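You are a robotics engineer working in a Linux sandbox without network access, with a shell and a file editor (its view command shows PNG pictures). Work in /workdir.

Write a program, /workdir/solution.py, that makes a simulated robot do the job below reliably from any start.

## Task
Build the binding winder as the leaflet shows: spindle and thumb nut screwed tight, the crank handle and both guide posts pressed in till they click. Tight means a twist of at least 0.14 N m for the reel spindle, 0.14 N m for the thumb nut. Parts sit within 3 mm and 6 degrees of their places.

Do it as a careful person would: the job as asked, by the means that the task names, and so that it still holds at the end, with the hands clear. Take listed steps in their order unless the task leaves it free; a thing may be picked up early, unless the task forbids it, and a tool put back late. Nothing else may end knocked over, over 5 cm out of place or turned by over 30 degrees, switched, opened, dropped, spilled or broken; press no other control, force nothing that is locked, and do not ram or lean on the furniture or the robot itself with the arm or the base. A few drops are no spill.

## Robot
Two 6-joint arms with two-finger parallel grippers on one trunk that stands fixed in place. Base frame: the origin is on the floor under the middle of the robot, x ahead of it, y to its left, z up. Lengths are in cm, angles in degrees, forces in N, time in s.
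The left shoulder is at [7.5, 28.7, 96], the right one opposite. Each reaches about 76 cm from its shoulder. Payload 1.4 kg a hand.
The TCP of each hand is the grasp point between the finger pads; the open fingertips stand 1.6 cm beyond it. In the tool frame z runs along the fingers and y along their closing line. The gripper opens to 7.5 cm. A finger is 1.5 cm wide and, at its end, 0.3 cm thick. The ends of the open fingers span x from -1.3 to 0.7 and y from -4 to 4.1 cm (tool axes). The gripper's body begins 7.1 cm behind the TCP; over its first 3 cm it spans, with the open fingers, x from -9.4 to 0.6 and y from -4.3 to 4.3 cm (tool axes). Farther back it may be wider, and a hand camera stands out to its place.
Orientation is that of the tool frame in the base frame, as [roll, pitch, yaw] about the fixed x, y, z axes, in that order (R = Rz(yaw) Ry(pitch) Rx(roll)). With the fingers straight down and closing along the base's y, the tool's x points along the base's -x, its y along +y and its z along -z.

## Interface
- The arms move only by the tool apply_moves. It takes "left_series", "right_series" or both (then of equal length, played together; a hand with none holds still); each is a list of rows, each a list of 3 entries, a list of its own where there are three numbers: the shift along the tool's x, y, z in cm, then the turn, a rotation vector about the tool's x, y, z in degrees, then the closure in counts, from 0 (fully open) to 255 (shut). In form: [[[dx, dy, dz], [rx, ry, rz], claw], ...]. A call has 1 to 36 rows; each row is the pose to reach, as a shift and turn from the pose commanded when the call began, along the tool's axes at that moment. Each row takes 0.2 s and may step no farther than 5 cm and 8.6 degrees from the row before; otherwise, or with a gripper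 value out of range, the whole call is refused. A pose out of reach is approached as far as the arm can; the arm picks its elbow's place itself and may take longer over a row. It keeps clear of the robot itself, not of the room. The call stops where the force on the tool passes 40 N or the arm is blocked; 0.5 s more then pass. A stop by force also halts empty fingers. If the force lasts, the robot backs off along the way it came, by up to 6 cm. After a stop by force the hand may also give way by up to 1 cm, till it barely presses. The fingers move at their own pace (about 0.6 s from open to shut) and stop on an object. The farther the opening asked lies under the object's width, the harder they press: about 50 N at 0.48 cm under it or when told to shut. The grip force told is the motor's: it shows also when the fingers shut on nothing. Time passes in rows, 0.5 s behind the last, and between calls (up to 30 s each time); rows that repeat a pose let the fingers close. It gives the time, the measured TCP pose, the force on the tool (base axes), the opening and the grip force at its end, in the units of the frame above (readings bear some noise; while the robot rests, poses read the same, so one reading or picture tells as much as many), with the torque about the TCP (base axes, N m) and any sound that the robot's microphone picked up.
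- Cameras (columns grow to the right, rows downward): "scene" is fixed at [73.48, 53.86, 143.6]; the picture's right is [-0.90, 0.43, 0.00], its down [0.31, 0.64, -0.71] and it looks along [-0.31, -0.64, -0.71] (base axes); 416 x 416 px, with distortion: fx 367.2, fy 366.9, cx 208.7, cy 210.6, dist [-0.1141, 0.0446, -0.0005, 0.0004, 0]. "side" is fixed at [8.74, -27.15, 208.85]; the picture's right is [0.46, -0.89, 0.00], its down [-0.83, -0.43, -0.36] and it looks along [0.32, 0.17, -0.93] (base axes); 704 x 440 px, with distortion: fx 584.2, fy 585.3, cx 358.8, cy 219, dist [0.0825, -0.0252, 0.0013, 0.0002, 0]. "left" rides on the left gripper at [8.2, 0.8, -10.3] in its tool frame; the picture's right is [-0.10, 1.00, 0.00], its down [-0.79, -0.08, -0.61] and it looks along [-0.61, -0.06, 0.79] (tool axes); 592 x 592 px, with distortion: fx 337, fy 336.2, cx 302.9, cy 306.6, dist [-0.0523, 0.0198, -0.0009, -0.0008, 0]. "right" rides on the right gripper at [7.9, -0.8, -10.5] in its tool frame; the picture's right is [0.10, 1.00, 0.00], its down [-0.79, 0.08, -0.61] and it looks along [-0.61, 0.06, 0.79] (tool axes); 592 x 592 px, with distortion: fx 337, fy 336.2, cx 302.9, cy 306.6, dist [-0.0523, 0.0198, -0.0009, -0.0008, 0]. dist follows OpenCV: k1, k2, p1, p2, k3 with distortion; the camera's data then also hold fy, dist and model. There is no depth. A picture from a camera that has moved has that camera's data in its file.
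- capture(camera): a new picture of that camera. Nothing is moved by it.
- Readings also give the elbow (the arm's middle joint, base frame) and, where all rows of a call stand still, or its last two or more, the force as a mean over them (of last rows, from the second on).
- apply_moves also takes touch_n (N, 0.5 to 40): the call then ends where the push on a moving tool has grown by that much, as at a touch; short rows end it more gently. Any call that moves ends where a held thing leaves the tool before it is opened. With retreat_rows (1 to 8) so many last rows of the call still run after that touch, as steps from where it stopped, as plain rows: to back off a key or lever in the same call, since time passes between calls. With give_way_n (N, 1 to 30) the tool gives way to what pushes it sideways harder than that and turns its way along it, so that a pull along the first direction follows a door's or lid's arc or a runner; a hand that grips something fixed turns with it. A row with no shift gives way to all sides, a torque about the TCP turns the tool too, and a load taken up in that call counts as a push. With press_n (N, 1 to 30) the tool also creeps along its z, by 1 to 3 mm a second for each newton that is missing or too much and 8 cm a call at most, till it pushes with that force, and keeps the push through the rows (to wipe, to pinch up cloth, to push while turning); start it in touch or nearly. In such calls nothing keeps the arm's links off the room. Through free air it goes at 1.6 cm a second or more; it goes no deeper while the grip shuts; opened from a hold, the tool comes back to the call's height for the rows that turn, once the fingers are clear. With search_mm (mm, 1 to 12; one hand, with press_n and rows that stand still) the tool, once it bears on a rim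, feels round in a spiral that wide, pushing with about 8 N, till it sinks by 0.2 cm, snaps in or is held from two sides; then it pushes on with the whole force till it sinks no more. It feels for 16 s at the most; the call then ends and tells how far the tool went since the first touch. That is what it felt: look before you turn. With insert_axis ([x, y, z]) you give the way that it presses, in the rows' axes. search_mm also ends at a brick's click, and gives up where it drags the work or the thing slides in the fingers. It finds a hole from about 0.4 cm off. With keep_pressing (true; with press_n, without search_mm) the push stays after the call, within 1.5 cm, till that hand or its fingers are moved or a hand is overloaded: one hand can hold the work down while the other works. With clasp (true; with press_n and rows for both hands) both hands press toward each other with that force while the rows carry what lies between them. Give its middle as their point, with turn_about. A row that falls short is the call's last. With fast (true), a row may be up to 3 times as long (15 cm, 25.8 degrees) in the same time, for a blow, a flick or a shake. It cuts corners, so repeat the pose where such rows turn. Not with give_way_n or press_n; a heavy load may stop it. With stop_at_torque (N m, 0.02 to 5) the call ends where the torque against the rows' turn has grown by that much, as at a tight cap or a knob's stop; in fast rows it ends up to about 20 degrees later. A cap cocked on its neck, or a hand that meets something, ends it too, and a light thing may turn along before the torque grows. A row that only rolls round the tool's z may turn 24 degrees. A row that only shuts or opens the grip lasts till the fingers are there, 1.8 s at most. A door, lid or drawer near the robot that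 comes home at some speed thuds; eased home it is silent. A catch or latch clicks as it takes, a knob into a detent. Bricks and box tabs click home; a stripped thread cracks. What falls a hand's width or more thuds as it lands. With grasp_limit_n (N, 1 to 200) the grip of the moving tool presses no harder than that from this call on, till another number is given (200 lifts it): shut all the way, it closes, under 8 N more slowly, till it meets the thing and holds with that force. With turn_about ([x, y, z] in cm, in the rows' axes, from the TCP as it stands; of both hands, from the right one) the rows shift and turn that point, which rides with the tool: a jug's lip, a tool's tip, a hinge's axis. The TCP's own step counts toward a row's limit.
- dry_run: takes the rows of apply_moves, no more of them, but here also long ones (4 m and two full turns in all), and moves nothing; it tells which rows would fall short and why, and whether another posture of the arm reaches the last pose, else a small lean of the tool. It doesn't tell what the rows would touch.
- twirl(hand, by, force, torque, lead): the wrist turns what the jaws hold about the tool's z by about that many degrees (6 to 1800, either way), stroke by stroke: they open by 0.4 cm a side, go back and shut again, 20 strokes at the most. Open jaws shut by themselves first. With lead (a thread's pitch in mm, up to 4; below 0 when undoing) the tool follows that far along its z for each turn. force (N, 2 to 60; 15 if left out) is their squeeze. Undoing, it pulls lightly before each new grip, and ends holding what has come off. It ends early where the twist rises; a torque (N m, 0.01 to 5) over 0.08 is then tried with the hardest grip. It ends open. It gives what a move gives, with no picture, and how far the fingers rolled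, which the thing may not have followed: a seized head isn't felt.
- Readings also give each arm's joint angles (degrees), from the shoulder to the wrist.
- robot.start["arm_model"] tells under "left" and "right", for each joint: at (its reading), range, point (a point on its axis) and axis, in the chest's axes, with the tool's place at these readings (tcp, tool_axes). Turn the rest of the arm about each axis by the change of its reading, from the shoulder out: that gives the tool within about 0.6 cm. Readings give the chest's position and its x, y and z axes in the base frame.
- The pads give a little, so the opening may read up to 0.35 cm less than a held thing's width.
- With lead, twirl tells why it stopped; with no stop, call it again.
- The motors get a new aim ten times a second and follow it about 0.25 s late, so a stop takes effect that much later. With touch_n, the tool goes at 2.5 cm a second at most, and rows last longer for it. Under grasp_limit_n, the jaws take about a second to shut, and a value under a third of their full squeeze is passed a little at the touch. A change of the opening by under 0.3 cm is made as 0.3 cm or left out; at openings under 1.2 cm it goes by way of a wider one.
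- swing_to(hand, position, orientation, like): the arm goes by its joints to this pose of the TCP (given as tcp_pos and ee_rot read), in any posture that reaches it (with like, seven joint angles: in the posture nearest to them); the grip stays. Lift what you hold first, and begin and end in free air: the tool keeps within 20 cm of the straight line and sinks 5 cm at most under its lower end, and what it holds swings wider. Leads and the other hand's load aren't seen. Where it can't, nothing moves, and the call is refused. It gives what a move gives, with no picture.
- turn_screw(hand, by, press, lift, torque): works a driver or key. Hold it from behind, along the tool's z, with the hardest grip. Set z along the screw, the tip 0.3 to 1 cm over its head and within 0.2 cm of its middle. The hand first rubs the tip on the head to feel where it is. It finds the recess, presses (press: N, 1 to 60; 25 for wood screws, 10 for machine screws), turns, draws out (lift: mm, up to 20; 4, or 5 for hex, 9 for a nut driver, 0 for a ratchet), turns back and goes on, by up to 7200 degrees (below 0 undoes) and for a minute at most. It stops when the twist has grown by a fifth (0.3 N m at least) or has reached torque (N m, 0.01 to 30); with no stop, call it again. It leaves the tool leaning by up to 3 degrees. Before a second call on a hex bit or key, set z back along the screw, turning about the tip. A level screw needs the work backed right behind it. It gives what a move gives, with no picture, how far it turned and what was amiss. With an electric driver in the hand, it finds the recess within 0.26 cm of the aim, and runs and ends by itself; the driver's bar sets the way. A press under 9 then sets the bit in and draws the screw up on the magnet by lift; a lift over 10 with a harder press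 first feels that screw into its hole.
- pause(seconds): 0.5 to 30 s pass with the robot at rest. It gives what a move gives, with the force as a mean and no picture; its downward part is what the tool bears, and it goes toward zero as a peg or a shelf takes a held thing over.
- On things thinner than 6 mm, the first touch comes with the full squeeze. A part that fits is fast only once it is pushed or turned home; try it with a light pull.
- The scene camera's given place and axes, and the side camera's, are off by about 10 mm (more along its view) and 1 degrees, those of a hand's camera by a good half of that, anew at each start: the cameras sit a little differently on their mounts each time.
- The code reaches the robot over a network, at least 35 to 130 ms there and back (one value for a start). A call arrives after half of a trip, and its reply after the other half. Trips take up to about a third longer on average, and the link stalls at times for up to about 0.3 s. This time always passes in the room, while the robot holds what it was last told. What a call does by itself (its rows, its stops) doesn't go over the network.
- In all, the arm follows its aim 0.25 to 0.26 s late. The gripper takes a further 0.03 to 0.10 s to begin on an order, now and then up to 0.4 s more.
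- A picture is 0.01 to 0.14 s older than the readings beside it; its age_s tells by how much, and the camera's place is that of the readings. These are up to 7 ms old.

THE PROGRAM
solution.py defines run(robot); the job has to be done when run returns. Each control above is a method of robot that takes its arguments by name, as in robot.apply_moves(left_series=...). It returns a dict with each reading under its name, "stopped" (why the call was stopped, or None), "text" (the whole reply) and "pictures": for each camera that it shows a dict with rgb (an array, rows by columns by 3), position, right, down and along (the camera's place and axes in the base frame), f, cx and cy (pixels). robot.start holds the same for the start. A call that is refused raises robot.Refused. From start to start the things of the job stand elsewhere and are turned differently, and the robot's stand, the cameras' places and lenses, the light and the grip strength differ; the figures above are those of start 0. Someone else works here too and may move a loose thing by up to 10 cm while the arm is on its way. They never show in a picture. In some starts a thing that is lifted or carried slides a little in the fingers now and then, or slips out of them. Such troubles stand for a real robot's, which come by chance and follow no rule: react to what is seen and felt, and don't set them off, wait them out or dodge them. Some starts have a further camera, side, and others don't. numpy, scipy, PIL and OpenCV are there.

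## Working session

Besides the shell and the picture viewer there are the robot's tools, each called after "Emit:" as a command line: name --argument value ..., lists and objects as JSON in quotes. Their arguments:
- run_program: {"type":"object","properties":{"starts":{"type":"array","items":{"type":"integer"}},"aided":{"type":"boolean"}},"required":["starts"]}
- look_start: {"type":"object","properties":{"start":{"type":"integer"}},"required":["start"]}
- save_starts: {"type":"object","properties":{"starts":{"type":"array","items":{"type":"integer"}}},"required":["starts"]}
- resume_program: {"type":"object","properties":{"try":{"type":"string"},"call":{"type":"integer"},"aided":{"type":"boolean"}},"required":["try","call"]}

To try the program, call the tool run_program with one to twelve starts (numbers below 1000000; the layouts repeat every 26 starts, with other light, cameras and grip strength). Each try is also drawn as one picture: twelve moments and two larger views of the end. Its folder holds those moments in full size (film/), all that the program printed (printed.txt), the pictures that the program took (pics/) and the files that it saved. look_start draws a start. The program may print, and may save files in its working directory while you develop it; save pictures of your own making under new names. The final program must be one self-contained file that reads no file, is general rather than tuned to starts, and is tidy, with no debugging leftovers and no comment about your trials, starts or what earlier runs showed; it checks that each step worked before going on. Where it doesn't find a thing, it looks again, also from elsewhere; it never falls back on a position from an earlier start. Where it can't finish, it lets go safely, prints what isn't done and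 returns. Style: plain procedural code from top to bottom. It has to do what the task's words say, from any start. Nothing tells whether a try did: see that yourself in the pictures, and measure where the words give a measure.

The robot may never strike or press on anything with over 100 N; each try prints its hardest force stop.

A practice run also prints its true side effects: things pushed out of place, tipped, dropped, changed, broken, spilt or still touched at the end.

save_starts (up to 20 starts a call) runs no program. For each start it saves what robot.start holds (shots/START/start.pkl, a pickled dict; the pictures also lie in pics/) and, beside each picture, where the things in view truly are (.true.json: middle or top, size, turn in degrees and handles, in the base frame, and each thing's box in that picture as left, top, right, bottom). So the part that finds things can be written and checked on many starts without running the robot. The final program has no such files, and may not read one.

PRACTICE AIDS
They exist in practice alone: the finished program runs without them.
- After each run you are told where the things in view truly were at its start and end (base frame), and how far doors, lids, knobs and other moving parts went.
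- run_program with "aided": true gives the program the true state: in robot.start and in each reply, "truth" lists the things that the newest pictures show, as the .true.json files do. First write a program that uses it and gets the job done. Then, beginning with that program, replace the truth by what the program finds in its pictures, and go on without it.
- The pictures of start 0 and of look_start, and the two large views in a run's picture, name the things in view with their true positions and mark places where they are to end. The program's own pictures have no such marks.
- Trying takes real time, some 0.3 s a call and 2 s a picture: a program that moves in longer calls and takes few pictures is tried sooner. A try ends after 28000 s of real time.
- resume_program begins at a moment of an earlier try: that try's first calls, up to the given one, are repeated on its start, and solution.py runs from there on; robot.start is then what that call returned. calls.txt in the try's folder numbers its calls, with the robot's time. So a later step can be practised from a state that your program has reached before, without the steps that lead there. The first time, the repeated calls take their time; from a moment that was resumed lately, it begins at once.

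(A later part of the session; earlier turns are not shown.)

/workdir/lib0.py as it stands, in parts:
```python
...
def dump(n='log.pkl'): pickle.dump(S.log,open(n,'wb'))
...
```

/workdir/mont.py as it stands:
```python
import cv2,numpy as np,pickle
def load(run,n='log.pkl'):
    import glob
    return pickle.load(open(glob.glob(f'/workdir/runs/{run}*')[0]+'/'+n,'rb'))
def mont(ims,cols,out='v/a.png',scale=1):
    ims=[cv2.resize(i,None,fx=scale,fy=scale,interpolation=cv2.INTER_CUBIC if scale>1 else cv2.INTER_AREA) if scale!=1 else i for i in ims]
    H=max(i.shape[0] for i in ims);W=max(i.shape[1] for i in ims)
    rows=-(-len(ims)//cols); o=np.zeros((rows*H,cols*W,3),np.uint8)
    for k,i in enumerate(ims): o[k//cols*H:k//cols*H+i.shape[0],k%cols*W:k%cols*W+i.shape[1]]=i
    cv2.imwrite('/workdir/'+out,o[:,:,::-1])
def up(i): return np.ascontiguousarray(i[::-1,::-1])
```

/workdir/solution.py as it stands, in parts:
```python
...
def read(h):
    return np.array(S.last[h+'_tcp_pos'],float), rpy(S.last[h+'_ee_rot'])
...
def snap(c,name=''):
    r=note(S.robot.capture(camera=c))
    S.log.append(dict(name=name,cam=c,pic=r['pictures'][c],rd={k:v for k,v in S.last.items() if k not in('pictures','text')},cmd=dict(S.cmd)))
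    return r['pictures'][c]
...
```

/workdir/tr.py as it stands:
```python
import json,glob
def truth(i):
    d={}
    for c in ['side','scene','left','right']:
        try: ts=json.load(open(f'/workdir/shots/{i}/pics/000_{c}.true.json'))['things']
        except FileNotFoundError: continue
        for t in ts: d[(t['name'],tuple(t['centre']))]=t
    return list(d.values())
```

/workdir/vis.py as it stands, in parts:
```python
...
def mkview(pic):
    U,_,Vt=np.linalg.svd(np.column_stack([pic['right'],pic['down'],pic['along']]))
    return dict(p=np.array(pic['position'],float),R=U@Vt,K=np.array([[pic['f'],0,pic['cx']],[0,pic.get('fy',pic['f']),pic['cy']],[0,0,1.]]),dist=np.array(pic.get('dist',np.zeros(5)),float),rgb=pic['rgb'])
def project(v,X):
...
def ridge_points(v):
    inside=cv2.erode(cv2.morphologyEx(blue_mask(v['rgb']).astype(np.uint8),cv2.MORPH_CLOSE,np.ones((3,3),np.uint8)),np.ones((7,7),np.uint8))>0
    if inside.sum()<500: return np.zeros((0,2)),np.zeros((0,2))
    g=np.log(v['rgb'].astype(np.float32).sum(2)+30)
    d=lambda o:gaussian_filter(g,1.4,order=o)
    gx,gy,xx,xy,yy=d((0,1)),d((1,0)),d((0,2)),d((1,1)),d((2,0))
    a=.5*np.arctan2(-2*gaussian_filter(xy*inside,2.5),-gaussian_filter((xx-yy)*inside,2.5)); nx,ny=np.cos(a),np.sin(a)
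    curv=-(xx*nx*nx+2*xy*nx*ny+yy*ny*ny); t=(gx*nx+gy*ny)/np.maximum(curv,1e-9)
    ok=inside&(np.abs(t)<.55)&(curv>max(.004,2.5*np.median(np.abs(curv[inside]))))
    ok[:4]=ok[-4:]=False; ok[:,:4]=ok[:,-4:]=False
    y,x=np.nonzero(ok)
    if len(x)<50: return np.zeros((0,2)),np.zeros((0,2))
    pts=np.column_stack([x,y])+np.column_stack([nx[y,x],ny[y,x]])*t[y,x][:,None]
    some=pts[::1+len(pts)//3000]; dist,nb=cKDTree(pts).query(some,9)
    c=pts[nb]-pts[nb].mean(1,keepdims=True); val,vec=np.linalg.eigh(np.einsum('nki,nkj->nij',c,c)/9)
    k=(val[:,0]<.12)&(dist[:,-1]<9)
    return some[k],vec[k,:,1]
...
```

View /workdir/v/a.png

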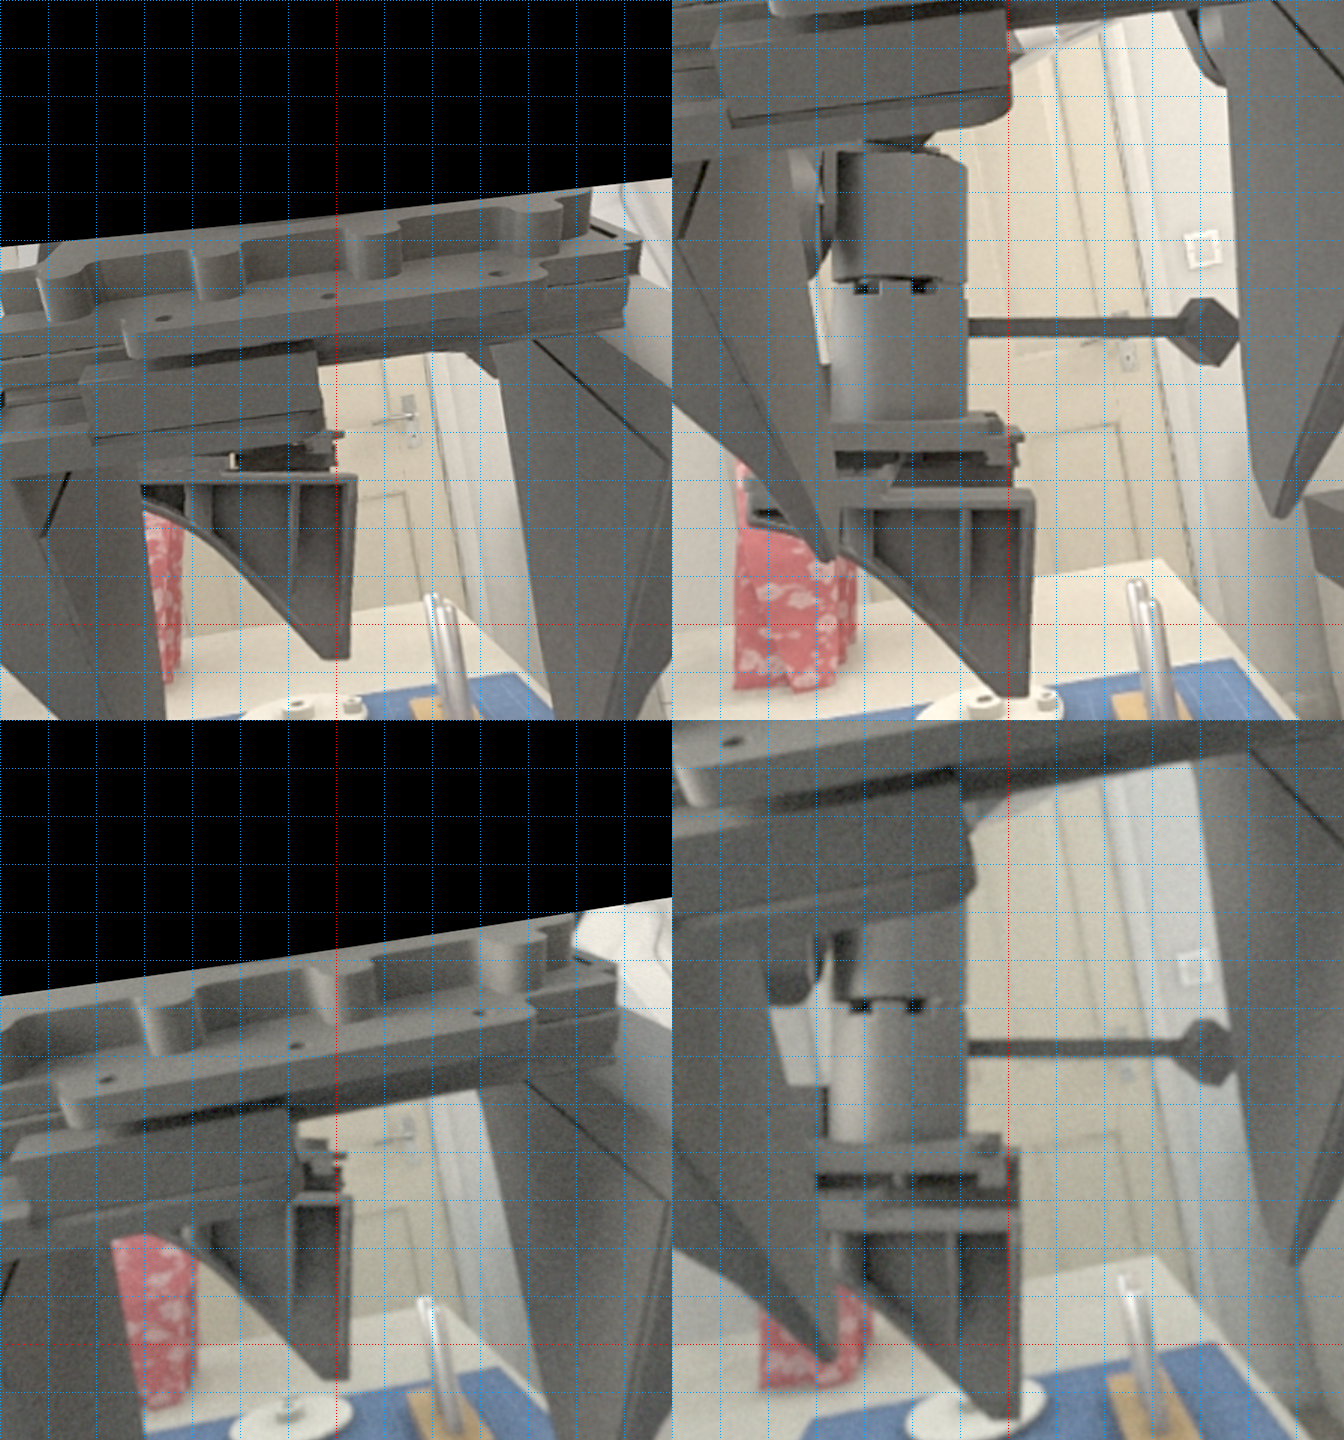

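```bash
mkdir -p /workdir/src; cd /workdir
cat > src/a_head.py <<'E'
"""Builds the binding winder: spindle, spacer, flanges, roll, nut, crank handle and guide posts.

Lengths are in cm, angles in degrees. The grid of the cutting mat is the reference for everything:
each hand picture is located on it, which also calibrates the arm that carries the camera.
"""
from types import SimpleNamespace

import cv2
import numpy as np
from scipy.ndimage import gaussian_filter, map_coordinates
from scipy.optimize import least_squares
from scipy.spatial import ConvexHull, cKDTree
from scipy.spatial.transform import Rotation

HANDS = ("left", "right")
OTHER = {"left": "right", "right": "left"}
SIDE = {"left": 1, "right": -1}
UP = np.array([0.0, 0.0, 1.0])
MAT_Z = 74.3
MAT_HALF = np.array([18.5, 38.0])
CELL = 2.54

world = SimpleNamespace()


class Trouble(Exception):
    """A step did not work."""


# ---------------------------------------------------------------- poses

def spin(axis, angle):
    """Rotation matrices about the x, y or z axis."""
    a = np.radians(np.asarray(angle, float))
    R = np.zeros(a.shape + (3, 3))
    i, j = (axis + 1) % 3, (axis + 2) % 3
    R[..., axis, axis] = 1
    R[..., i, i] = R[..., j, j] = np.cos(a)
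    R[..., j, i] = np.sin(a)
    R[..., i, j] = -np.sin(a)
    return R


def rot(vector):
    return Rotation.from_rotvec(np.asarray(vector, float), degrees=True).as_matrix()


def rotvec(R):
    return Rotation.from_matrix(R).as_rotvec(degrees=True)


def pose(p=(0, 0, 0), R=np.eye(3)):
    p, R = np.asarray(p, float), np.asarray(R, float)
    T = np.zeros(np.broadcast_shapes(p.shape[:-1], R.shape[:-2]) + (4, 4))
    T[..., :3, :3], T[..., :3, 3], T[..., 3, 3] = R, p, 1
    return T


def inv(T):
    return np.linalg.inv(T)


def carry(T, points):
    return np.asarray(points, float) @ np.swapaxes(T[..., :3, :3], -1, -2) + (T[:3, 3] if T.ndim == 2 else T[..., None, :3, 3])


def shifted(T, by):
    return pose(by) @ T


def nudged(T, d):
    """T turned about its own origin by d[:3] and shifted by d[3:], both in world axes."""
    return pose(T[..., :3, 3] + d[..., 3:], rot(d[..., :3]) @ T[..., :3, :3])


def gap_between(A, B):
    """The nudge that takes B to A."""
    turn = A[..., :3, :3] @ np.swapaxes(B[..., :3, :3], -1, -2)
    return np.concatenate([rotvec(turn.reshape(-1, 3, 3)).reshape(turn.shape[:-1]), A[..., :3, 3] - B[..., :3, 3]], -1)


def turned(T, point, vector):
    return pose(point, rot(vector)) @ pose(-np.asarray(point, float)) @ T


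def norm(v):
    return np.linalg.norm(v, axis=-1)


def unit(v):
    return v / np.maximum(norm(v), 1e-9)[..., None]


def wrap(angle):
    return (angle + 180) % 360 - 180


def heading(v):
    return np.degrees(np.arctan2(v[..., 1], v[..., 0]))


def tilt(T):
    return np.degrees(np.arccos(np.clip(T[2, 2], -1, 1)))


def tool_axes(azimuth, pitch):
    """Fingers leaning by pitch from straight down toward azimuth, closing along a level line."""
    return spin(2, azimuth) @ spin(1, 180 - np.asarray(pitch, float))
E
cat > src/b_arm.py <<'E'


# ---------------------------------------------------------------- the arms

# The error model of an arm: joint offsets, sag per N m, play, shoulder mount, camera mount.
ERROR_MEAN = np.array([0, 0, 0, 0, 0, 0, 0, .05, .05, .5, .55, .03, -.16, -.06, -.03, -.04, -.1, -.1,
                       0, -.8, 0, 0, 0, -.3, 0, 0, 0, 0, 0, 0])
ERROR_SPREAD = np.array([.01, .6, 1, 2.5, 1.2, 2.5, .001, .02, .06, .12, .15, .03, .03, .02, .02, .02, .03, .03,
                         .5, .6, 1.2, 2, 2, .5, .7, .7, .7, .6, .6, .6])
JOINT_NOISE = np.array([.07, .04, .04, .06, .07, .07])
STIFFNESS = np.radians([80, 80, 80, 10, 10, 10])


def shoulder(hand):
    return np.array([6.0, 30.0 * SIDE[hand], 96.0])


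def chain(hand, q):
    """Tool poses, points on the joints' axes and those axes, for joint angles q."""
    q = np.asarray(q, float)
    A = spin(2, q[..., 0])
    B = A @ spin(1, q[..., 1])
    C = B @ spin(1, q[..., 2] - 90)
    D = C @ spin(1, q[..., 3])
    E = D @ spin(2, q[..., 4])
    R = E @ spin(0, q[..., 5]) @ spin(1, 90)
    top = shoulder(hand) + 2 * A[..., 0]
    elbow = top + 26.4 * B[..., 2]
    wrist = elbow + C @ [24.5, 0, 6]
    neck = wrist + 7.4 * D[..., 0]
    points = np.stack([top - 2 * A[..., 0], top, elbow, wrist, neck, neck], -2)
    axes = np.stack([A[..., 2], A[..., 1], A[..., 1], A[..., 1], D[..., 2], E[..., 0]], -2)
    return pose(neck + R @ [4.4, 0, 16.635], R), points, axes


def solve(hand, T):
    """Joint angles for tool poses, and how many degrees are left to the nearest limit."""
    R = T[..., :3, :3]
    w = T[..., :3, 3] - R @ [4.4, 0, 16.635] - shoulder(hand)
    q1 = heading(w)
    M = spin(2, -q1) @ R
    z, x = M[..., 2], M[..., 0]
    dip = np.arctan2(-z[..., 2], z[..., 0])
    dip = np.where(dip < -np.pi / 2, dip + 2 * np.pi, dip)
    out, high = norm(w[..., :2]) - 2 - 7.4 * np.cos(dip), w[..., 2] + 7.4 * np.sin(dip)
    span = np.hypot(out, high)
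    bend = np.arccos(np.clip((span ** 2 - 26.4 ** 2 - 25.224 ** 2) / (2 * 26.4 * 25.224), -1, 1))
    q2 = np.degrees(np.arctan2(out, high) - np.arctan2(25.224 * np.sin(bend), 26.4 + 25.224 * np.cos(bend)))
    q3 = np.degrees(bend) + 13.76
    x0 = np.stack([-np.sin(dip), 0 * dip, -np.cos(dip)], -1)
    roll = np.arctan2((x * np.cross(z, x0)).sum(-1), (x * x0).sum(-1))
    q = np.stack([q1, q2, q3, np.degrees(dip) + 90 - q2 - q3, np.degrees(np.arcsin(np.clip(z[..., 1], -1, 1))), np.degrees(roll)], -1)
    room = np.min([(51.62 - span) * 5, 165 - q3, 88 - abs(q[..., 3]), 75 - abs(q[..., 4]), 118 - abs(q[..., 5]), 100 - abs(q1), q2 + 45], axis=0)
    return q, room


def jacobian(hand, q, point=None):
    """Turn (degrees) and shift (cm) of a point on the tool per degree of each joint."""
    T, points, axes = chain(hand, q)
    point = T[:3, 3] if point is None else point
    return np.vstack([axes.T, np.radians(np.cross(axes, point - points)).T])


def weight_torques(hand, q):
    """Roughly what gravity asks of each joint, in N m."""
    T, points, axes = chain(hand, q)
    hand_mass = T[..., :3, 3] - T[..., :3, :3] @ [2.4, 0, 7.6]
    places = np.stack([points[..., 2, :], points[..., 3, :], hand_mass], -2)
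    beyond = np.array([[0, 0, 0], [1.2, 1.1, 1], [0, 1.1, 1], [0, 0, 1], [0, 0, 1], [0, 0, 1]])
    levers = beyond @ places - beyond.sum(1)[:, None] * points
    return -0.098 * (np.cross(levers, UP) * axes).sum(-1)


def true_tool(hand, q, side, x):
    """Where the tool really is at joint readings q, with the play taken up to that side."""
    T = chain(hand, q + x[..., :6] + x[..., 6:12] * weight_torques(hand, q) + x[..., 12:18] * side)[0]
    return shoulder_error(hand, x) @ T


def shoulder_error(hand, x):
    return pose(shoulder(hand) + x[..., 21:24], rot(x[..., 18:21])) @ pose(-shoulder(hand))


def camera_mount(hand, x):
    return nudged(world.arm[hand].mount, x[..., 24:30])


def joints_for(hand, T):
    """The joint readings at which the tool really is at T, and the room left to the limits."""
    x = world.arm[hand].error
    q, room = solve(hand, inv(shoulder_error(hand, x)) @ T)
    q = q - x[:6] - x[6:12] * weight_torques(hand, q)
    return q, np.minimum(room, np.minimum(118 - abs(q[..., 5]), 88 - abs(q[..., 3])))


def tool(hand):
    arm = world.arm[hand]
    return true_tool(hand, arm.q + arm.slack, arm.side, arm.error)


def read_pose(reply, hand):
    return pose(reply[hand + "_tcp_pos"], Rotation.from_euler("xyz", reply[hand + "_ee_rot"], degrees=True).as_matrix())


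def read_joints(reply, hand):
    """The joint readings, sharpened by the finer reading of the tool's place."""
    q = (np.array(reply[hand + "_joint angles"])[[0, 1, 3, 4, 5, 6]] - [0, 0, 0, 0, 90, 0])
    q = q * [-SIDE[hand], 1, 1, 1, SIDE[hand], -SIDE[hand]]
    weight = 1 / np.array([.035] * 3 + [.006] * 3)
    A = np.vstack([jacobian(hand, q) * weight[:, None], np.eye(6) / .03])
    b = np.r_[gap_between(read_pose(reply, hand), chain(hand, q)[0]) * weight, np.zeros(6)]
    return q + np.linalg.lstsq(A, b, rcond=None)[0]


def take_readings(reply):
    for hand, arm in world.arm.items():
        if hand + "_tcp_pos" in reply:
            q = read_joints(reply, hand)
            arm.side = np.clip(arm.side + (q - arm.q) / .17, -1, 1)
            arm.slack = arm.slack * np.exp(-np.abs(q - arm.q) / [1, 6, 6, 6, 1, 1])
            arm.q, arm.gap = q, reply[hand + "_finger_gap"]
            arm.force = np.array(reply[hand + "_force"])
    world.reply = reply


def wake(robot):
    world.robot, world.arm = robot, {}
    for hand in HANDS:
        T, q = read_pose(robot.start, hand), read_joints(robot.start, hand)
        world.arm[hand] = SimpleNamespace(
            q=q, aim=q.copy(), side=np.zeros(6), slack=np.zeros(6), lead=np.zeros(6), drag=np.ones((2, 6)),
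            opening=7.5, held=None, grip=None, error=ERROR_MEAN.copy(), spread=np.diag(ERROR_SPREAD ** 2), sights=[],
            mount=inv(T) @ make_view(robot.start["pictures"][hand]).T)
    take_readings(robot.start)


def friction(hand, q):
    """How far each joint trails its aim, by its load."""
    return np.array([.13, .45, .55, .65, .22, .2]) + np.array([0, .07, .08, .2, .4, .4]) * np.abs(weight_torques(hand, q))


def send(hand, aims, openings, **options):
    """Plays joint aims, one per row."""
    arm = world.arm[hand]
    path, gaps = [arm.aim], [arm.opening]
    for aim, opening in zip(aims, np.broadcast_to(openings, len(aims))):
        step = gap_between(chain(hand, aim)[0], chain(hand, path[-1])[0])
        count = int(max(norm(step[:3]) / 7.5, norm(step[3:]) / 4.3)) + 1
        path += list(np.linspace(path[-1], aim, count + 1)[1:])
        gaps += [opening] * count
    world.heard = ""
    for first in range(1, len(path), 36):
        T = inv(chain(hand, arm.aim)[0]) @ chain(hand, path[first:first + 36])[0]
        rows = [[t[:3, 3].tolist(), rotvec(t[:3, :3]).tolist(), int(round(255 - 34 * np.clip(gap, 0, 7.5)))]
                for t, gap in zip(T, gaps[first:])]
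        reply = world.robot.apply_moves(**{hand + "_series": rows}, **options)
        arm.aim, arm.opening = path[first + len(rows) - 1], gaps[first + len(rows) - 1]
        take_readings(reply)
        world.heard += str(reply.get("sound", ""))
        if reply["stopped"]:
            print("stopped:", reply["stopped"])
            return False
    return True


def drive(hand, path, opening=None, push=None, learn=True, **options):
    """Follows joint readings, one per row, aiming ahead by the friction and by the torque that a push (N) needs."""
    arm = world.arm[hand]
    path = np.asarray(path, float)
    lead, side, before, aims = arm.lead, arm.side, arm.q, []
    for q in path:
        lead = np.clip(lead + (q - before) / .06, -1, 1)
        side = np.clip(side + (q - before) / .17, -1, 1)
        before = q
        aims.append(q + lead * friction(hand, q) * np.where(lead > 0, arm.drag[0], arm.drag[1]))
    aims = np.array(aims)
    if push is not None:
        for aim, q, force in zip(aims, path, np.broadcast_to(push, (len(path), 3))):
            aim += np.degrees(jacobian(hand, q)[3:].T @ force) / 100 / STIFFNESS
    start = arm.q
    done = send(hand, aims, arm.opening if opening is None else opening, **options)
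    arm.lead = lead
    arm.side = np.where(np.abs(path - start).max(0) > 1, side, arm.side)
    if done and learn and push is None:
        sliding = (np.abs(lead) == 1) & ((arm.q - start) * lead > .25)
        seen = np.clip((arm.aim - arm.q) * lead / friction(hand, arm.q), .3, 2.2)
        for way, sign in enumerate((1, -1)):
            arm.drag[way] += .5 * (sliding & (lead == sign)) * (seen - arm.drag[way])
    return done


def paced(hand, path, speed, ease=True):
    """The joint path in rows of at most speed cm, slowing down toward its end."""
    path = np.asarray(path)
    T = chain(hand, path)[0]
    steps = gap_between(T[1:], T[:-1])
    length = np.r_[0, np.cumsum(np.max([norm(steps[:, 3:]), norm(steps[:, :3]) / 2, np.abs(np.diff(path, axis=0)).max(1) / 2.5], axis=0) + 1e-9)]
    marks, step = [length[-1]], min(speed, .12) if ease else speed
    while marks[-1] - step > .3 * step:
        marks.append(marks[-1] - step)
        step = min(speed, step * 1.5, max(.6, .6 * marks[-1]))
    return np.column_stack([np.interp(marks[::-1], length, column) for column in path.T])


def line(A, B):
    """Poses along the straight way from A to B."""
    d = gap_between(B, A)
    count = int(max(norm(d[3:]), norm(d[:3]) / 3)) + 2
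    return nudged(A, np.linspace(0, 1, count + 1)[:, None] * d)


def joint_path(hand, poses):
    """Joint readings along tool poses, starting from the present ones and allowing for the play."""
    arm = world.arm[hand]
    path, room = joints_for(hand, np.asarray(poses))
    if room[1:].min() < min(0, room[0]) - .2:
        raise Trouble("out of reach")
    side = arm.side
    for i in range(1, len(path)):
        side = np.clip(side + (path[i] - path[i - 1] + (arm.error[12:18] * side + arm.slack) * -(i > 1)) / .17, -1, 1)
        path[i] -= arm.error[12:18] * side + arm.slack
    path[0] = arm.q
    return path


def glide(hand, goal, speed=1.0, **options):
    """Takes the tool straight to a pose."""
    return drive(hand, paced(hand, joint_path(hand, line(tool(hand), goal)), speed), **options)


def set_fingers(hand, opening, force=None, rows=4):
    options = {} if force is None else {"grasp_limit_n": force}
    return send(hand, [world.arm[hand].aim] * rows, opening, **options)
E
cat > src/d_grid.py <<'E'


# ---------------------------------------------------------------- cameras and the mat's grid

def make_view(picture):
    U, _, V = np.linalg.svd(np.column_stack([picture["right"], picture["down"], picture["along"]]))
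    K = np.array([[picture["f"], 0, picture["cx"]], [0, picture.get("fy", picture["f"]), picture["cy"]], [0, 0, 1.0]])
    return SimpleNamespace(T=pose(picture["position"], U @ V), K=K, dist=np.array(picture.get("dist", np.zeros(5)), float),
                           rgb=picture["rgb"], smooth=cv2.GaussianBlur(picture["rgb"].astype(np.float32), (0, 0), 1.0))


def project(view, points, T=None):
    """Pixels of world points; what lies behind or far beside the camera lands outside the picture."""
    T = view.T if T is None else T
    c = (np.asarray(points, float) - T[:3, 3]) @ T[:3, :3]
    x, y = c[..., 0] / np.maximum(c[..., 2], 1e-3), c[..., 1] / np.maximum(c[..., 2], 1e-3)
    k1, k2, p1, p2, k3 = view.dist
    r2 = np.minimum(x * x + y * y, 2.2)
    g = 1 + r2 * (k1 + r2 * (k2 + r2 * k3))
    bent = np.stack([x * g + 2 * p1 * x * y + p2 * (r2 + 2 * x * x), y * g + p1 * (r2 + 2 * y * y) + 2 * p2 * x * y], -1)
    return np.where(c[..., 2:] > 1, np.clip(bent, -5, 5), -5) * view.K[[0, 1], [0, 1]] + view.K[:2, 2]


def rays(view, pixels):
    flat = cv2.undistortPointsIter(np.asarray(pixels, float).reshape(-1, 1, 2), view.K, view.dist, None, None, (3, 20, 1e-9))
    return np.column_stack([flat.reshape(-1, 2), np.ones(len(flat))])


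def drop(T, directions, z=MAT_Z):
    """Where camera rays meet a level plane."""
    d = directions @ T[:3, :3].T
    return T[:2, 3] + d[:, :2] * ((z - T[2, 3]) / np.minimum(d[:, 2], -.02))[:, None]


def in_picture(view, pixels, margin=3):
    return ((pixels > margin) & (pixels < np.array(view.rgb.shape[1::-1]) - 1 - margin)).all(-1)


def pick_pixels(image, pixels):
    flat = np.asarray(pixels, np.float32).reshape(-1, 2)
    padded = np.resize(flat, (len(flat) // 1024 + 1, 1024, 2))
    values = cv2.remap(image, padded, None, cv2.INTER_LINEAR, borderMode=cv2.BORDER_REPLICATE)
    return values.reshape((-1,) + image.shape[2:])[:len(flat)].reshape(pixels.shape[:-1] + image.shape[2:])


def is_blue(colours):
    r, g, b = np.moveaxis(colours, -1, 0)
    return (b > 1.28 * r + 3) & (b > 1.13 * g) & (g > 1.08 * r)


def grid_points(view):
    """Points on the mat's light lines, and the lines' directions there."""
    blue = cv2.morphologyEx(is_blue(view.smooth).astype(np.uint8), cv2.MORPH_CLOSE, np.ones((3, 3), np.uint8))
    inside = cv2.erode(blue, np.ones((7, 7), np.uint8), borderValue=0) > 0
    if inside.sum() < 500:
        return np.zeros((0, 2)), np.zeros((0, 2))
    light = np.log(view.rgb.astype(np.float32).sum(2) + 30)
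    gx, gy, xx, xy, yy = (gaussian_filter(light, 1.4, order=o) for o in ((0, 1), (1, 0), (0, 2), (1, 1), (2, 0)))
    angle = .5 * np.arctan2(-2 * gaussian_filter(xy * inside, 2.5), -gaussian_filter((xx - yy) * inside, 2.5))
    nx, ny = np.cos(angle), np.sin(angle)
    ridge = -(xx * nx * nx + 2 * xy * nx * ny + yy * ny * ny)
    offset = (gx * nx + gy * ny) / np.maximum(ridge, 1e-9)
    y, x = np.nonzero(inside & (np.abs(offset) < .55) & (ridge > max(.004, 2.5 * np.median(np.abs(ridge[inside])))))
    if len(x) < 50:
        return np.zeros((0, 2)), np.zeros((0, 2))
    points = np.column_stack([x + (nx * offset)[y, x], y + (ny * offset)[y, x]])
    some = points[::1 + len(points) // 3000]
    reach, near = cKDTree(points).query(some, 9)
    centred = points[near] - points[near].mean(1, keepdims=True)
    spread, way = np.linalg.eigh(np.einsum("nki,nkj->nij", centred, centred) / 9)
    straight = (spread[:, 0] < .12) & (reach[:, -1] < 9)
    return some[straight], way[straight, :, 1]


def whole_cells(view, T):
    """By how many cells the camera must shift for the mat's border to fit, and how clear that is."""
    shift, clear = np.zeros(2), np.zeros(2)
    cells = np.array([0, -1, 1, -2, 2])
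    for a in (0, 1):
        along = np.arange(-MAT_HALF[1 - a], MAT_HALF[1 - a], .25)
        X = np.zeros((5, 2, 2, len(along), 3)) + [*world.mat, MAT_Z]
        X[..., 1 - a] += along
        X[..., a] += (np.outer([-1, 1], MAT_HALF[a] + np.array([-.45, .45])) - CELL * cells[:, None, None])[..., None]
        pixels = project(view, X, T)
        blue, seen = is_blue(pick_pixels(view.smooth, pixels)), in_picture(view, pixels).all(2)
        score = (seen * (1 * (blue[:, :, 0] & ~blue[:, :, 1]) - blue[:, :, 1])).sum((1, 2)) - 3 * np.abs(cells)
        shift[a], clear[a] = CELL * cells[np.argmax(score)], np.diff(np.sort(score))[-1]
    return shift, clear


def locate_on_grid(view, rough):
    """The camera's pose and its covariance from the grid alone, or None. A rough start is first searched around."""
    pixels, way = grid_points(view)
    if len(pixels) < 40:
        return None
    at, along, across = rays(view, pixels), rays(view, pixels + way), rays(view, pixels + way[:, ::-1] * [1, -1])
    spot = drop(view.T, at)
    keep = (norm(drop(view.T, across) - spot) < CELL / 7) & (np.abs(spot - world.mat) < MAT_HALF + (9 if rough else -1.5)).all(1)
    at, along, across = at[keep], along[keep], across[keep]
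    if len(at) < (300 if rough else 40):
        return None
    n, origin, d = np.arange(len(at)), world.mat + [CELL / 2, 0], np.zeros(6)

    def slants(turn):
        T = nudged(view.T, np.r_[turn, 0, 0, 0])
        a, b = drop(T, along) - drop(T, at), drop(T, across) - drop(T, at)
        axis = (np.abs(a[:, 1]) < np.abs(a[:, 0])).astype(int)
        return np.degrees(np.arctan(a[n, axis] / (b[n, axis] + 1e-12))), axis

    if rough:
        d[:3] = least_squares(lambda turn: np.r_[slants(turn)[0], turn] / 3, d[:3], loss="cauchy").x
    slant, axis = slants(d[:3])
    good = np.abs(slant) < 8
    if good.sum() < 30:
        return None
    if rough:
        spot = drop(nudged(view.T, d), at)
        weight = good / (1 + (norm(spot - np.median(spot[good], axis=0)) / 8) ** 2)
        lifts = np.arange(-2.5, 2.51, .1)
        waves = weight * np.exp(2j * np.pi / CELL * np.outer(1 + lifts / (view.T[2, 3] - MAT_Z), (spot - view.T[:2, 3])[n, axis]))
        waves = np.column_stack([waves[:, axis == a].sum(1) for a in (0, 1)])
        best = np.argmax(np.abs(waves).sum(1))
        d[3:5] = (origin - view.T[:2, 3] - np.angle(waves[best]) * CELL / 2 / np.pi + CELL / 2) % CELL - CELL / 2
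        d[5] = lifts[best]

    def misses(d):
        T = nudged(view.T, d)
        spot = drop(T, at)
        off = ((spot - origin)[n, axis] + CELL / 2) % CELL - CELL / 2
        return (off / np.maximum(np.abs((drop(T, across) - spot)[n, axis]), 1e-3))[good]

    loose = np.array([3, 3, 3, 1.5, 1.5, 1.5]) * (1 if rough else .3)
    for scale in (3, 1.5, .6):
        fit = least_squares(lambda d: np.r_[misses(d) / scale, d / loose], d, loss="cauchy", max_nfev=15)
        d = fit.x
    if np.mean(np.abs(misses(d)) < 1) < .75:
        return None
    clear = np.full(2, np.inf)
    if rough:
        shift, clear = whole_cells(view, nudged(view.T, d))
        d[3:5] += shift
    lines = fit.jac[:-6]
    return nudged(view.T, d), np.linalg.inv(lines.T @ lines / 8 + np.diag(1 / (3 * loose) ** 2)), clear


def camera_model(hand, q, side, x):
    return true_tool(hand, q, side, x) @ camera_mount(hand, x)


def camera_slopes(hand, q, side):
    """The modelled camera poses, and how they move with each error parameter."""
    x = world.arm[hand].error
    T = camera_model(hand, q, side, x)
    slopes = [gap_between(camera_model(hand, q, side, x + e * 1e-4), T) / 1e-4 for e in np.eye(len(x))]
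    return T, np.stack(slopes, -1)


def joint_scatter(slopes):
    """The covariance of the camera's pose that no calibration removes."""
    J = slopes[..., :6] * JOINT_NOISE
    return J @ np.swapaxes(J, -1, -2) + np.diag([.02] * 3 + [.012] * 3) ** 2


def calibrate(hand):
    """Fits the arm's error model to all the pictures located so far."""
    arm = world.arm[hand]
    q, side, T, cov = (np.array(column) for column in zip(*arm.sights))
    for _ in range(3 if len(q) < 12 else 1):
        model, slopes = camera_slopes(hand, q, side)
        white = np.linalg.inv(np.linalg.cholesky(cov + joint_scatter(slopes)))
        miss, A = (white @ gap_between(T, model)[..., None])[..., 0], white @ slopes
        step = np.zeros(30)
        weight = np.ones(len(q))
        for _ in range(4):
            normal = np.einsum("n,nki,nkj->ij", weight, A, A) + np.diag(ERROR_SPREAD ** -2)
            step = np.linalg.solve(normal, np.einsum("n,nki,nk->i", weight, A, miss) + (ERROR_MEAN - arm.error) / ERROR_SPREAD ** 2)
            weight = 1 / (1 + ((miss - A @ step) ** 2).sum(1) / 25)
        arm.error, arm.spread = arm.error + step, np.linalg.inv(normal)


def look(hand, loaded=False):
    """Takes a hand picture and locates it. Unless the hand bears on something, it refines the calibration."""
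    arm = world.arm[hand]
    view = make_view(world.robot.capture(camera=hand)["pictures"][hand])
    view.hand = hand
    model, slopes = camera_slopes(hand, arm.q, arm.side)
    doubt = slopes @ arm.spread @ slopes.T
    rough = loaded or np.sqrt(np.diag(doubt))[:3].max() > .25
    view.T = model
    found = locate_on_grid(view, rough) or (None if rough else locate_on_grid(view, True))
    view.located = found is not None
    if found:
        T, cov, clear = found
        sure = np.sqrt(np.diag(doubt))[3:5] < .45
        T[:2, 3] -= sure * CELL * np.round((T[:2, 3] - model[:2, 3]) / CELL)
        view.located = (sure | (clear > 12)).all()
    if view.located:
        if not loaded and np.sqrt(np.diag(cov))[:3].max() < .3:
            arm.sights.append((arm.q, arm.side, T, cov))
            calibrate(hand)
            model, slopes = camera_slopes(hand, arm.q, arm.side)
        prior = joint_scatter(slopes) * (25 if loaded else 2) + slopes @ arm.spread @ slopes.T
        pull = np.linalg.solve(prior + cov, gap_between(T, model))
        view.T = nudged(model, prior @ pull)
        arm.slack = JOINT_NOISE ** 2 * (25 if loaded else 2) * (slopes[:, :6].T @ pull)
        view.miss = gap_between(T, model)
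    else:
        view.T = tool(hand) @ camera_mount(hand, arm.error)
    view.tool = view.T @ inv(camera_mount(hand, arm.error))
    view.hands = {h: (view.tool if h == hand else tool(h), world.arm[h].gap) for h in HANDS}
    return view
E
cat > mk.sh <<'E'
#!/bin/bash
# usage: mk.sh [extra files]  -> solution.py ; core.py is the same without extras
cd /workdir; cat src/*.py > core.py; cat src/*.py "$@" > solution.py; python3 -c "import ast;ast.parse(open('solution.py').read())"
E
chmod +x mk.sh; ./mk.sh
cat > replay.py <<'E'
from mont import *
import core as c, numpy as np, pickle
np.set_printoptions(precision=2, suppress=True, linewidth=170)
class Fake:
    def capture(s,camera): return dict(pictures={camera:s.pic})
def replay(run,st,mat,verbose=False):
    L=load(run); f=Fake(); f.start=pickle.load(open(f'/workdir/shots/{st}/start.pkl','rb')); c.wake(f); c.world.mat=np.array(mat); V=[]
    for l in L:
        if l['cam'] not in c.HANDS: continue
        h=l['cam']; c.take_readings(l['rd']); a=c.world.arm[h]
        a.side=np.tanh((c.solve(h,c.pose(*l['cmd'][h]))[0]-a.q)/.1)
        f.pic=l['pic']; v=c.look(h); v.name=l['name']; V.append(v)
        if verbose: print(h,v.located,getattr(v,'miss',0))
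    return V
E
python3 -c "
from replay import *
import time
t=time.time(); V=replay('008_start11',11,(48.2+1.5,-8-2.0)); print(time.time()-t)
for h in c.HANDS:
    print([int(v.located) for v in V if v.hand==h]); print(np.std([v.miss for v in V if v.hand==h and v.located],0)); print(c.world.arm[h].error)
"
```

```text
6.2570178508758545
[0, 1, 1, 1, 1, 1, 1, 1, 1, 1, 1, 1, 1, 1, 1, 1, 1, 1, 1, 1, 1, 1, 1, 1, 1, 1, 1, 1, 1, 1, 1]
[0.05 0.09 0.07 0.02 0.03 0.02]
[ 0.    0.1  -0.3   1.13 -0.15 -0.72  0.    0.05  0.05  0.45  0.41  0.03 -0.17 -0.07 -0.02 -0.01 -0.1  -0.04  0.05 -1.06  0.02  1.89 -1.92 -0.46 -0.1   0.02 -0.01 -0.72
 -0.2   0.05]
[1, 1, 1, 1, 1, 1, 1, 1, 1, 1, 1, 1, 1, 1, 1, 1, 1, 1, 1, 1, 1, 1, 1, 1, 1, 1, 1, 1, 1]
[0.04 0.06 0.05 0.02 0.02 0.02]
[ 0.    0.24 -0.27  0.12 -0.23  1.44  0.    0.05  0.04  0.5   0.53  0.03 -0.15 -0.06 -0.02 -0.02 -0.08 -0.05  0.09 -0.88  0.04  1.5  -2.03 -0.2  -0.34 -0.04  0.05  0.69
  0.17 -0.72]
```

```bash
cd /workdir; cat > src/c_shapes.py <<'E'


# ---------------------------------------------------------------- shapes

def circle(radius, z, x=0.0, y=0.0, count=16):
    a = np.arange(count) * 2 * np.pi / count
    return np.column_stack([x + radius * np.cos(a), y + radius * np.sin(a), np.full(count, z)])


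def corners(x, y, z):
    return np.array([[a, b, c] for a in x for b in y for c in z], float)


def hull(points):
    """A convex body: its faces' planes, its vertices and its bounding ball."""
    points = np.asarray(points, float)
    middle = (points.min(0) + points.max(0)) / 2
    return SimpleNamespace(planes=np.unique(ConvexHull(points).equations.round(5), axis=0), points=points,
                           middle=middle, radius=norm(points - middle).max())


def skin(body, spacing):
    """Points along all edges of a convex body's triangles, about that far apart."""
    pairs = {tuple(sorted((t[i], t[i - 1]))) for t in ConvexHull(body.points).simplices for i in range(3)}
    points = np.vstack([np.linspace(*body.points[list(p)], int(norm(np.subtract(*body.points[list(p)])) / spacing) + 2) for p in pairs])
    return points[np.unique(np.round(points / (.6 * spacing)), axis=0, return_index=True)[1]]


def shape(cones=(), holes=(), box=None):
    """Cones are (r0, r1, z0, z1, x, y), holes (r, z, x, y); a box is its length, width and height."""
    cones = [tuple(c) + (0, 0)[:6 - len(c)] for c in cones]
    bodies = [hull(np.vstack([circle(r0, z0, x, y), circle(r1, z1, x, y)])) for r0, r1, z0, z1, x, y in cones]
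    if box:
        bodies.append(hull(corners((-box[0] / 2, box[0] / 2), (-box[1] / 2, box[1] / 2), (0, box[2]))))
    rims = {(r, z, x, y) for r0, r1, z0, z1, x, y in cones for r, z in ((r0, z0), (r1, z1))}
    rims |= {tuple(h) + (0, 0)[:4 - len(h)] for h in holes}
    return SimpleNamespace(cones=cones, rims=sorted(rims), box=box, bodies=bodies, top=max(b.points[:, 2].max() for b in bodies),
                           skin=np.vstack([skin(b, 1.5) for b in bodies]))


#DIMS
BASE_TOP = 2.7
STUD = np.array([4.5, 0, BASE_TOP])
POST_HOLES = np.array([[-6.0, 2.5, BASE_TOP], [-10.0, -2.5, BASE_TOP]])
SOCKET = np.array([4.3, 0, 2.0])
SHAPES = {
    "base": shape([(.4, .4, BASE_TOP, 4.1, *STUD[:2])], [(.42, BASE_TOP, *h[:2]) for h in POST_HOLES], (26, 13.6, BASE_TOP)),
    "block": shape([], [(.45, 1.8, x, 0) for x in (-4.2, 0, 4.2)], (13, 4.5, 1.8)),
    "spindle": shape([(1.8, 1.8, 0, 1.7), (.65, .65, 1.7, 10.8), (.4, .4, 10.8, 12)], [(.42, 0)]),
    "spacer": shape([(2, 2, 0, .9)], [(.7, .9), (.7, 0)]),
    "teal": shape([(5.6, 5.6, 0, .35), (1.5, 1.5, .35, 1.6)], [(.7, 1.6), (.7, 0)]),
    "roll": shape([(2.8, 2.8, 0, 5.8)], [(1.65, 5.8), (1.65, 0)]),
    "cream": shape([(1.5, 1.5, 0, .8), (5.6, 5.6, .8, 1.15), (1.3, 1.3, 1.15, 2.4), (.9, .9, 1.15, SOCKET[2], SOCKET[0], 0)],
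                   [(.7, 2.4), (.35, SOCKET[2], SOCKET[0], 0)]),
    "nut": shape([(1, 1, 0, .5), (1.5, 1.5, .5, 1.5)], [(.42, 1.5), (.42, 0)]),
    "crank": shape([(.3, .3, 0, .9), (.7, .95, .9, 3.1), (.95, .7, 3.1, 3.7)]),
    "post": shape([(.4, .4, 0, 1.2), (.7, .7, 1.2, 10.9)]),
}
#END

# One finger, with its pad at y = 0, and the rest of the hand; all in the tool frame.
FINGER = [hull([(-.6, 0, 1.55), (.55, 0, 1.55), (-.6, .3, 1.55), (.55, .3, 1.55), (-2.6, .9, -.8), (.6, .9, -.8),
                (-5.1, 0, -3.5), (-5.1, 2.3, -3.5), (-5.1, 0, -6.2), (-5.1, 3.0, -6.2), (.8, 0, -6.2), (.8, 3.0, -6.2), (.8, 2.6, -5)]),
          hull([(-5.1, y, z) for y in (0, 2.6) for z in (-3.5, -7.1)] + [(-9.4, y, z) for y in (0, 2.6) for z in (-5.3, -7.1)])]
FINGERS = {1: FINGER, -1: [hull(body.points * [1, -1, 1]) for body in FINGER]}
PALM = [hull(corners((-9.4, .8), (-4.4, 4.4), (-8.8, -6.2))),
        hull(np.vstack([circle(3.1, z, -4.4, count=8) for z in (-8.8, -20)])),
        hull(corners((-1.5, 7), (-1.2, 1.2), (-12.8, -12))),
        hull(np.vstack([circle(1.6, 0, count=8)[:, [0, 2, 1]] + (8.4, y, -12.2) for y in (-2.2, 2.2)]))]
FINGER_SKIN = np.vstack([skin(body, 1.2) for body in FINGER] + [FINGER[0].points])
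PALM_SKIN = np.vstack([skin(body, 2.2) for body in PALM])


def hand_bodies(T, gap, camera=True):
    fingers = [(T @ pose((0, s * gap / 2, 0)), body) for s in (1, -1) for body in FINGERS[s]]
    return fingers + [(T, body) for body in PALM[:4 if camera else 2]]


def hand_skin(gap):
    finger = FINGER_SKIN + [0, gap / 2, 0]
    return np.vstack([finger, finger * [1, -1, 1], PALM_SKIN])


def blocked(points, eye, bodies, margin):
    """Which points lie behind one of the convex bodies, grown by margin, as seen from eye."""
    hidden = np.zeros(len(points), bool)
    way = unit(points - eye)
    for T, body in bodies:
        middle = carry(T, body.middle) - eye
        k = np.nonzero(~hidden & (middle @ middle - np.maximum(way @ middle, 0) ** 2 < (body.radius + .5) ** 2))[0]
        if len(k):
            normals = body.planes[:, :3] @ T[:3, :3].T
            near = (points[k] - T[:3, 3]) @ normals.T + body.planes[:, 3] - margin
            rate = (eye - points[k]) @ normals.T
            t = -near / np.where(np.abs(rate) < 1e-9, 1e-9, rate)
            hidden[k] = np.where(rate < 0, t, 0).max(1).clip(0) < np.where(rate >= 0, t, 1).min(1).clip(max=1)
    return hidden


def outline(form, eye, spacing):
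    """Points on the edges of a shape as seen from eye, and the edges' directions; all in the shape's frame."""
    points, ways = [], []

    def add_line(a, b):
        count = int(norm(b - a) / spacing) + 1
        points.append(a + np.outer((np.arange(count) + .5) / count, b - a))
        ways.append(np.tile(unit(b - a), (count, 1)))

    for r, z, x, y in form.rims:
        ring = circle(r, z, x, y, int(np.clip(6.3 * r / spacing, 10, 90)))
        points.append(ring)
        ways.append(np.cross(UP, ring - (x, y, z)) / r)
    for r0, r1, z0, z1, x, y in form.cones:
        level = eye[:2] - (x, y)
        edge_on = (r0 + (r1 - r0) * (eye[2] - z0) / (z1 - z0)) / max(norm(level), 1e-6)
        if abs(edge_on) < 1:
            for a in np.radians(heading(level)) + np.arccos(edge_on) * np.array([1, -1]):
                out = np.array([np.cos(a), np.sin(a), 0])
                add_line(r0 * out + (x, y, z0), r1 * out + (x, y, z1))
    if form.box:
        c = form.bodies[-1].points
        for i, j in [(i, i + bit) for i in range(8) for bit in (1, 2, 4) if not i & bit]:
            add_line(c[i], c[j])
    points, ways = np.vstack(points), np.vstack(ways)
    seen = ~blocked(points, eye, [(np.eye(4), body) for body in form.bodies], -.01)
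    return points[seen], ways[seen]
E
cat > src/e_fit.py <<'E'


# ---------------------------------------------------------------- fitting shapes to pictures

def form_of(name):
    return SHAPES[name.rstrip("12")]


def place_of(name):
    """A thing's pose in the world, also while a hand holds it."""
    for hand, arm in world.arm.items():
        if arm.held == name:
            return tool(hand) @ arm.grip
    return world.things[name]


def bodies_except(*names):
    return [(place_of(name), body) for name in world.things if name not in names for body in form_of(name).bodies]


def visible_edges(view, name, T):
    """Edge points of a thing at T that the view shows: in the thing's frame, as pixels, and the edges' normals."""
    eye = view.T[:3, 3]
    form = form_of(name)
    spacing = max(norm(eye - T[:3, 3]) / view.K[0, 0] * 4, .5 if form.box else 0)
    local, ways = outline(form, carry(inv(T), eye), spacing)
    points = carry(T, local)
    pixels = project(view, points)
    along = project(view, points + .05 * ways @ T[:3, :3].T) - pixels
    k = np.nonzero(in_picture(view, pixels, 8) & (norm(along) > 1e-4))[0]
    k = k[~blocked(points[k], eye, [b for hand, (S, gap) in view.hands.items() for b in hand_bodies(S, gap, hand != view.hand)], .1)]
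    k = k[~blocked(points[k], eye, bodies_except(name), -.06)]
    return local[k], pixels[k], unit(along[k])[:, ::-1] * [1, -1]


def contrast(view, pixels, normals):
    """How sharply the colour changes across an edge at these pixels, relative to the brightness."""
    a, b = pick_pixels(view.smooth, pixels + normals), pick_pixels(view.smooth, pixels - normals)
    return norm(a - b) / (norm(a + b) / 2 + 60)


def find_edges(view, pixels, normals, reach):
    """How far along each normal the nearest clear edge lies, and how clear it is (0 to 1)."""
    steps = np.arange(-reach - .5, reach + .51, .5)
    across = pixels[:, None] + steps[:, None] * normals[:, None]
    along = 1.5 * normals[:, None, ::-1] * [1, -1]
    sharp = sum(contrast(view, across + k * along, normals[:, None]) for k in (-1, 0, 1)) / 3
    left, middle, right = sharp[:, :-2], sharp[:, 1:-1], sharp[:, 2:]
    score = ((middle >= left) & (middle > right)) * np.minimum(middle, .2 + .2 * middle) * np.exp(-(steps[1:-1] / reach) ** 2)
    n, k = np.arange(len(pixels)), score.argmax(1)
    fine = .25 * (left - right)[n, k] / np.minimum((left - 2 * middle + right)[n, k], -1e-9)
    return steps[k + 1] + fine.clip(-.25, .25), (score[n, k] > 0) * np.clip((middle[n, k] - .025) / .08, 0, 1)


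def frame_in(view, hand):
    return np.eye(4) if hand is None else view.hands[hand][0]


def best_of(name, candidates, views, hand=None):
    """How well the edges agree at each of several poses near the first."""
    score = np.zeros(len(candidates))
    for view in views:
        F = frame_in(view, hand)
        local, _, normals = visible_edges(view, name, F @ candidates[0])
        if len(local):
            k = slice(None, None, len(local) // 150 + 1)
            pixels = project(view, carry(F @ candidates, local[k]))
            score += np.minimum(contrast(view, pixels, 1.5 * normals[k]), .3).sum(1)
    return score


def fit_pose(name, T, views, spread, hand=None, reaches=(6, 4, 3, 2, 2), about=None):
    """Fits a thing's pose (in the tool frame, if hand is given) to the edges in the views.

    spread tells how far it may be from T, as a turn about the point `about` on its axis and a shift.
    Returns the pose, the share of its outline that was found, and the pose's covariance."""
    pivot = pose((0, 0, form_of(name).top / 2 if about is None else about))
    start, d, share = T @ pivot, np.zeros(6), 0
    prior = np.diag(np.asarray(spread, float) ** -2) if np.ndim(spread) == 1 else np.linalg.inv(spread)
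    normal = prior
    for reach in reaches:
        T, rows, misses, weights = nudged(start, d) @ inv(pivot), [], [], []
        trials = nudged(start, d + np.eye(6) * 1e-3) @ inv(pivot)
        for view in views:
            F = frame_in(view, hand)
            local, pixels, normals = visible_edges(view, name, F @ T)
            if len(local) > 3:
                miss, clear = find_edges(view, pixels, normals, reach)
                rows.append((((project(view, carry(F @ trials, local)) - pixels) * normals).sum(-1) / 1e-3).T)
                misses.append(miss)
                weights.append(clear)
        if not rows:
            return T, 0, np.linalg.inv(prior)
        A, miss, clear = np.vstack(rows), np.concatenate(misses), np.concatenate(weights)
        step = np.zeros(6)
        for scale in (reach / 2, reach / 3, reach / 3):
            weight = .5 * clear / (1 + ((miss - A @ step) / scale) ** 2) ** 2
            normal = (A.T * weight) @ A + prior
            step = np.linalg.solve(normal, A.T @ (weight * miss) - prior @ d)
        d = d + step
        share = np.mean((clear > .3) & (np.abs(miss - A @ step) < 1.2))
    return nudged(start, d) @ inv(pivot), share, np.linalg.inv(normal)
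E
./mk.sh
cat > dbg.py <<'E'
from replay import *
import cv2,json
from tr import truth
NM={'winder base':'base','post block':'block','reel spindle':'spindle','spacer ring':'spacer','teal reel flange':'teal','pink binding roll':'roll','cream reel flange':'cream','thumb nut':'nut','crank handle':'crank','guide post':'post'}
def things_from(tr):
    out={};k=0
    for t in tr:
        if t['name'] not in NM: continue
        n=NM[t['name']]
        if n=='post': k+=1; n+=str(k)
        R=c.spin(2,t['yaw'])@c.spin(1,t['tilt']); out[n]=c.pose(t['centre'],R)@c.pose((0,0,-t['size'][2]/2))
    return out
def crop(v,name,T,size=300,draw=True,margin=1.25):
    px=c.project(v,c.carry(T,c.form_of(name).skin)); m=(px.min(0)+px.max(0))/2; r=max((px.max(0)-px.min(0)).max()/2*margin,18); s=size/2/r
    M=np.array([[-s,0,size/2+s*m[0]],[0,-s,size/2+s*m[1]]]) if getattr(v,'hand',None) else np.array([[s,0,size/2-s*m[0]],[0,s,size/2-s*m[1]]])
    o=cv2.warpAffine(v.rgb,M,(size,size),flags=cv2.INTER_CUBIC)
    if draw:
        for p in c.visible_edges(v,name,T)[1]:
            cv2.circle(o,tuple(np.rint((M@[*p,1])*16).astype(int).tolist()),14,(0,255,0),-1,cv2.LINE_AA,4)
    return o
def near_views(V,name,T,n=4,maxd=30):
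    o=[]
    for v in V:
        if not v.located: continue
        d=c.norm(v.T[:3,3]-T[:3,3]); k=len(c.visible_edges(v,name,T)[0]); a=len(c.outline(c.form_of(name),c.carry(c.inv(T),v.T[:3,3]),max(d/v.K[0,0]*4,.5 if c.form_of(name).box else 0))[0])
        if d<maxd and k>.55*a: o.append((d,v))
    return [v for d,v in sorted(o,key=lambda x:x[0])[:n]]
E
cat > t1.py <<'E'
from dbg import *
V=replay('008_start4',4,(43.2,-3))
st={h:c.world.arm[h] for h in c.HANDS}
f=c.world.robot
for l in load('005'):
    if l['cam'] in c.HANDS and l['name']!='leaf':
        h=l['cam']; c.take_readings(l['rd']); a=c.world.arm[h]; a.side=np.tanh((c.solve(h,c.pose(*l['cmd'][h]))[0]-a.q)/.1)
        f.pic=l['pic']; V.append(c.look(h))
c.world.things=things_from(truth(4))
pickle.dump((V,c.world.things),open('v4.pkl','wb'))
ims=[]
for n in ('spindle','spacer','teal','cream','nut','crank','post1','base'):
    T=c.world.things[n]; vs=near_views(V,n,T,8,40)
    for v in vs[:3]: ims.append(crop(v,n,T,270))
    ims+=[np.zeros((270,270,3),np.uint8)]*(3-len(vs[:3]))
mont(ims,6)
E
python3 t1.py
```

```text
(no output)
```

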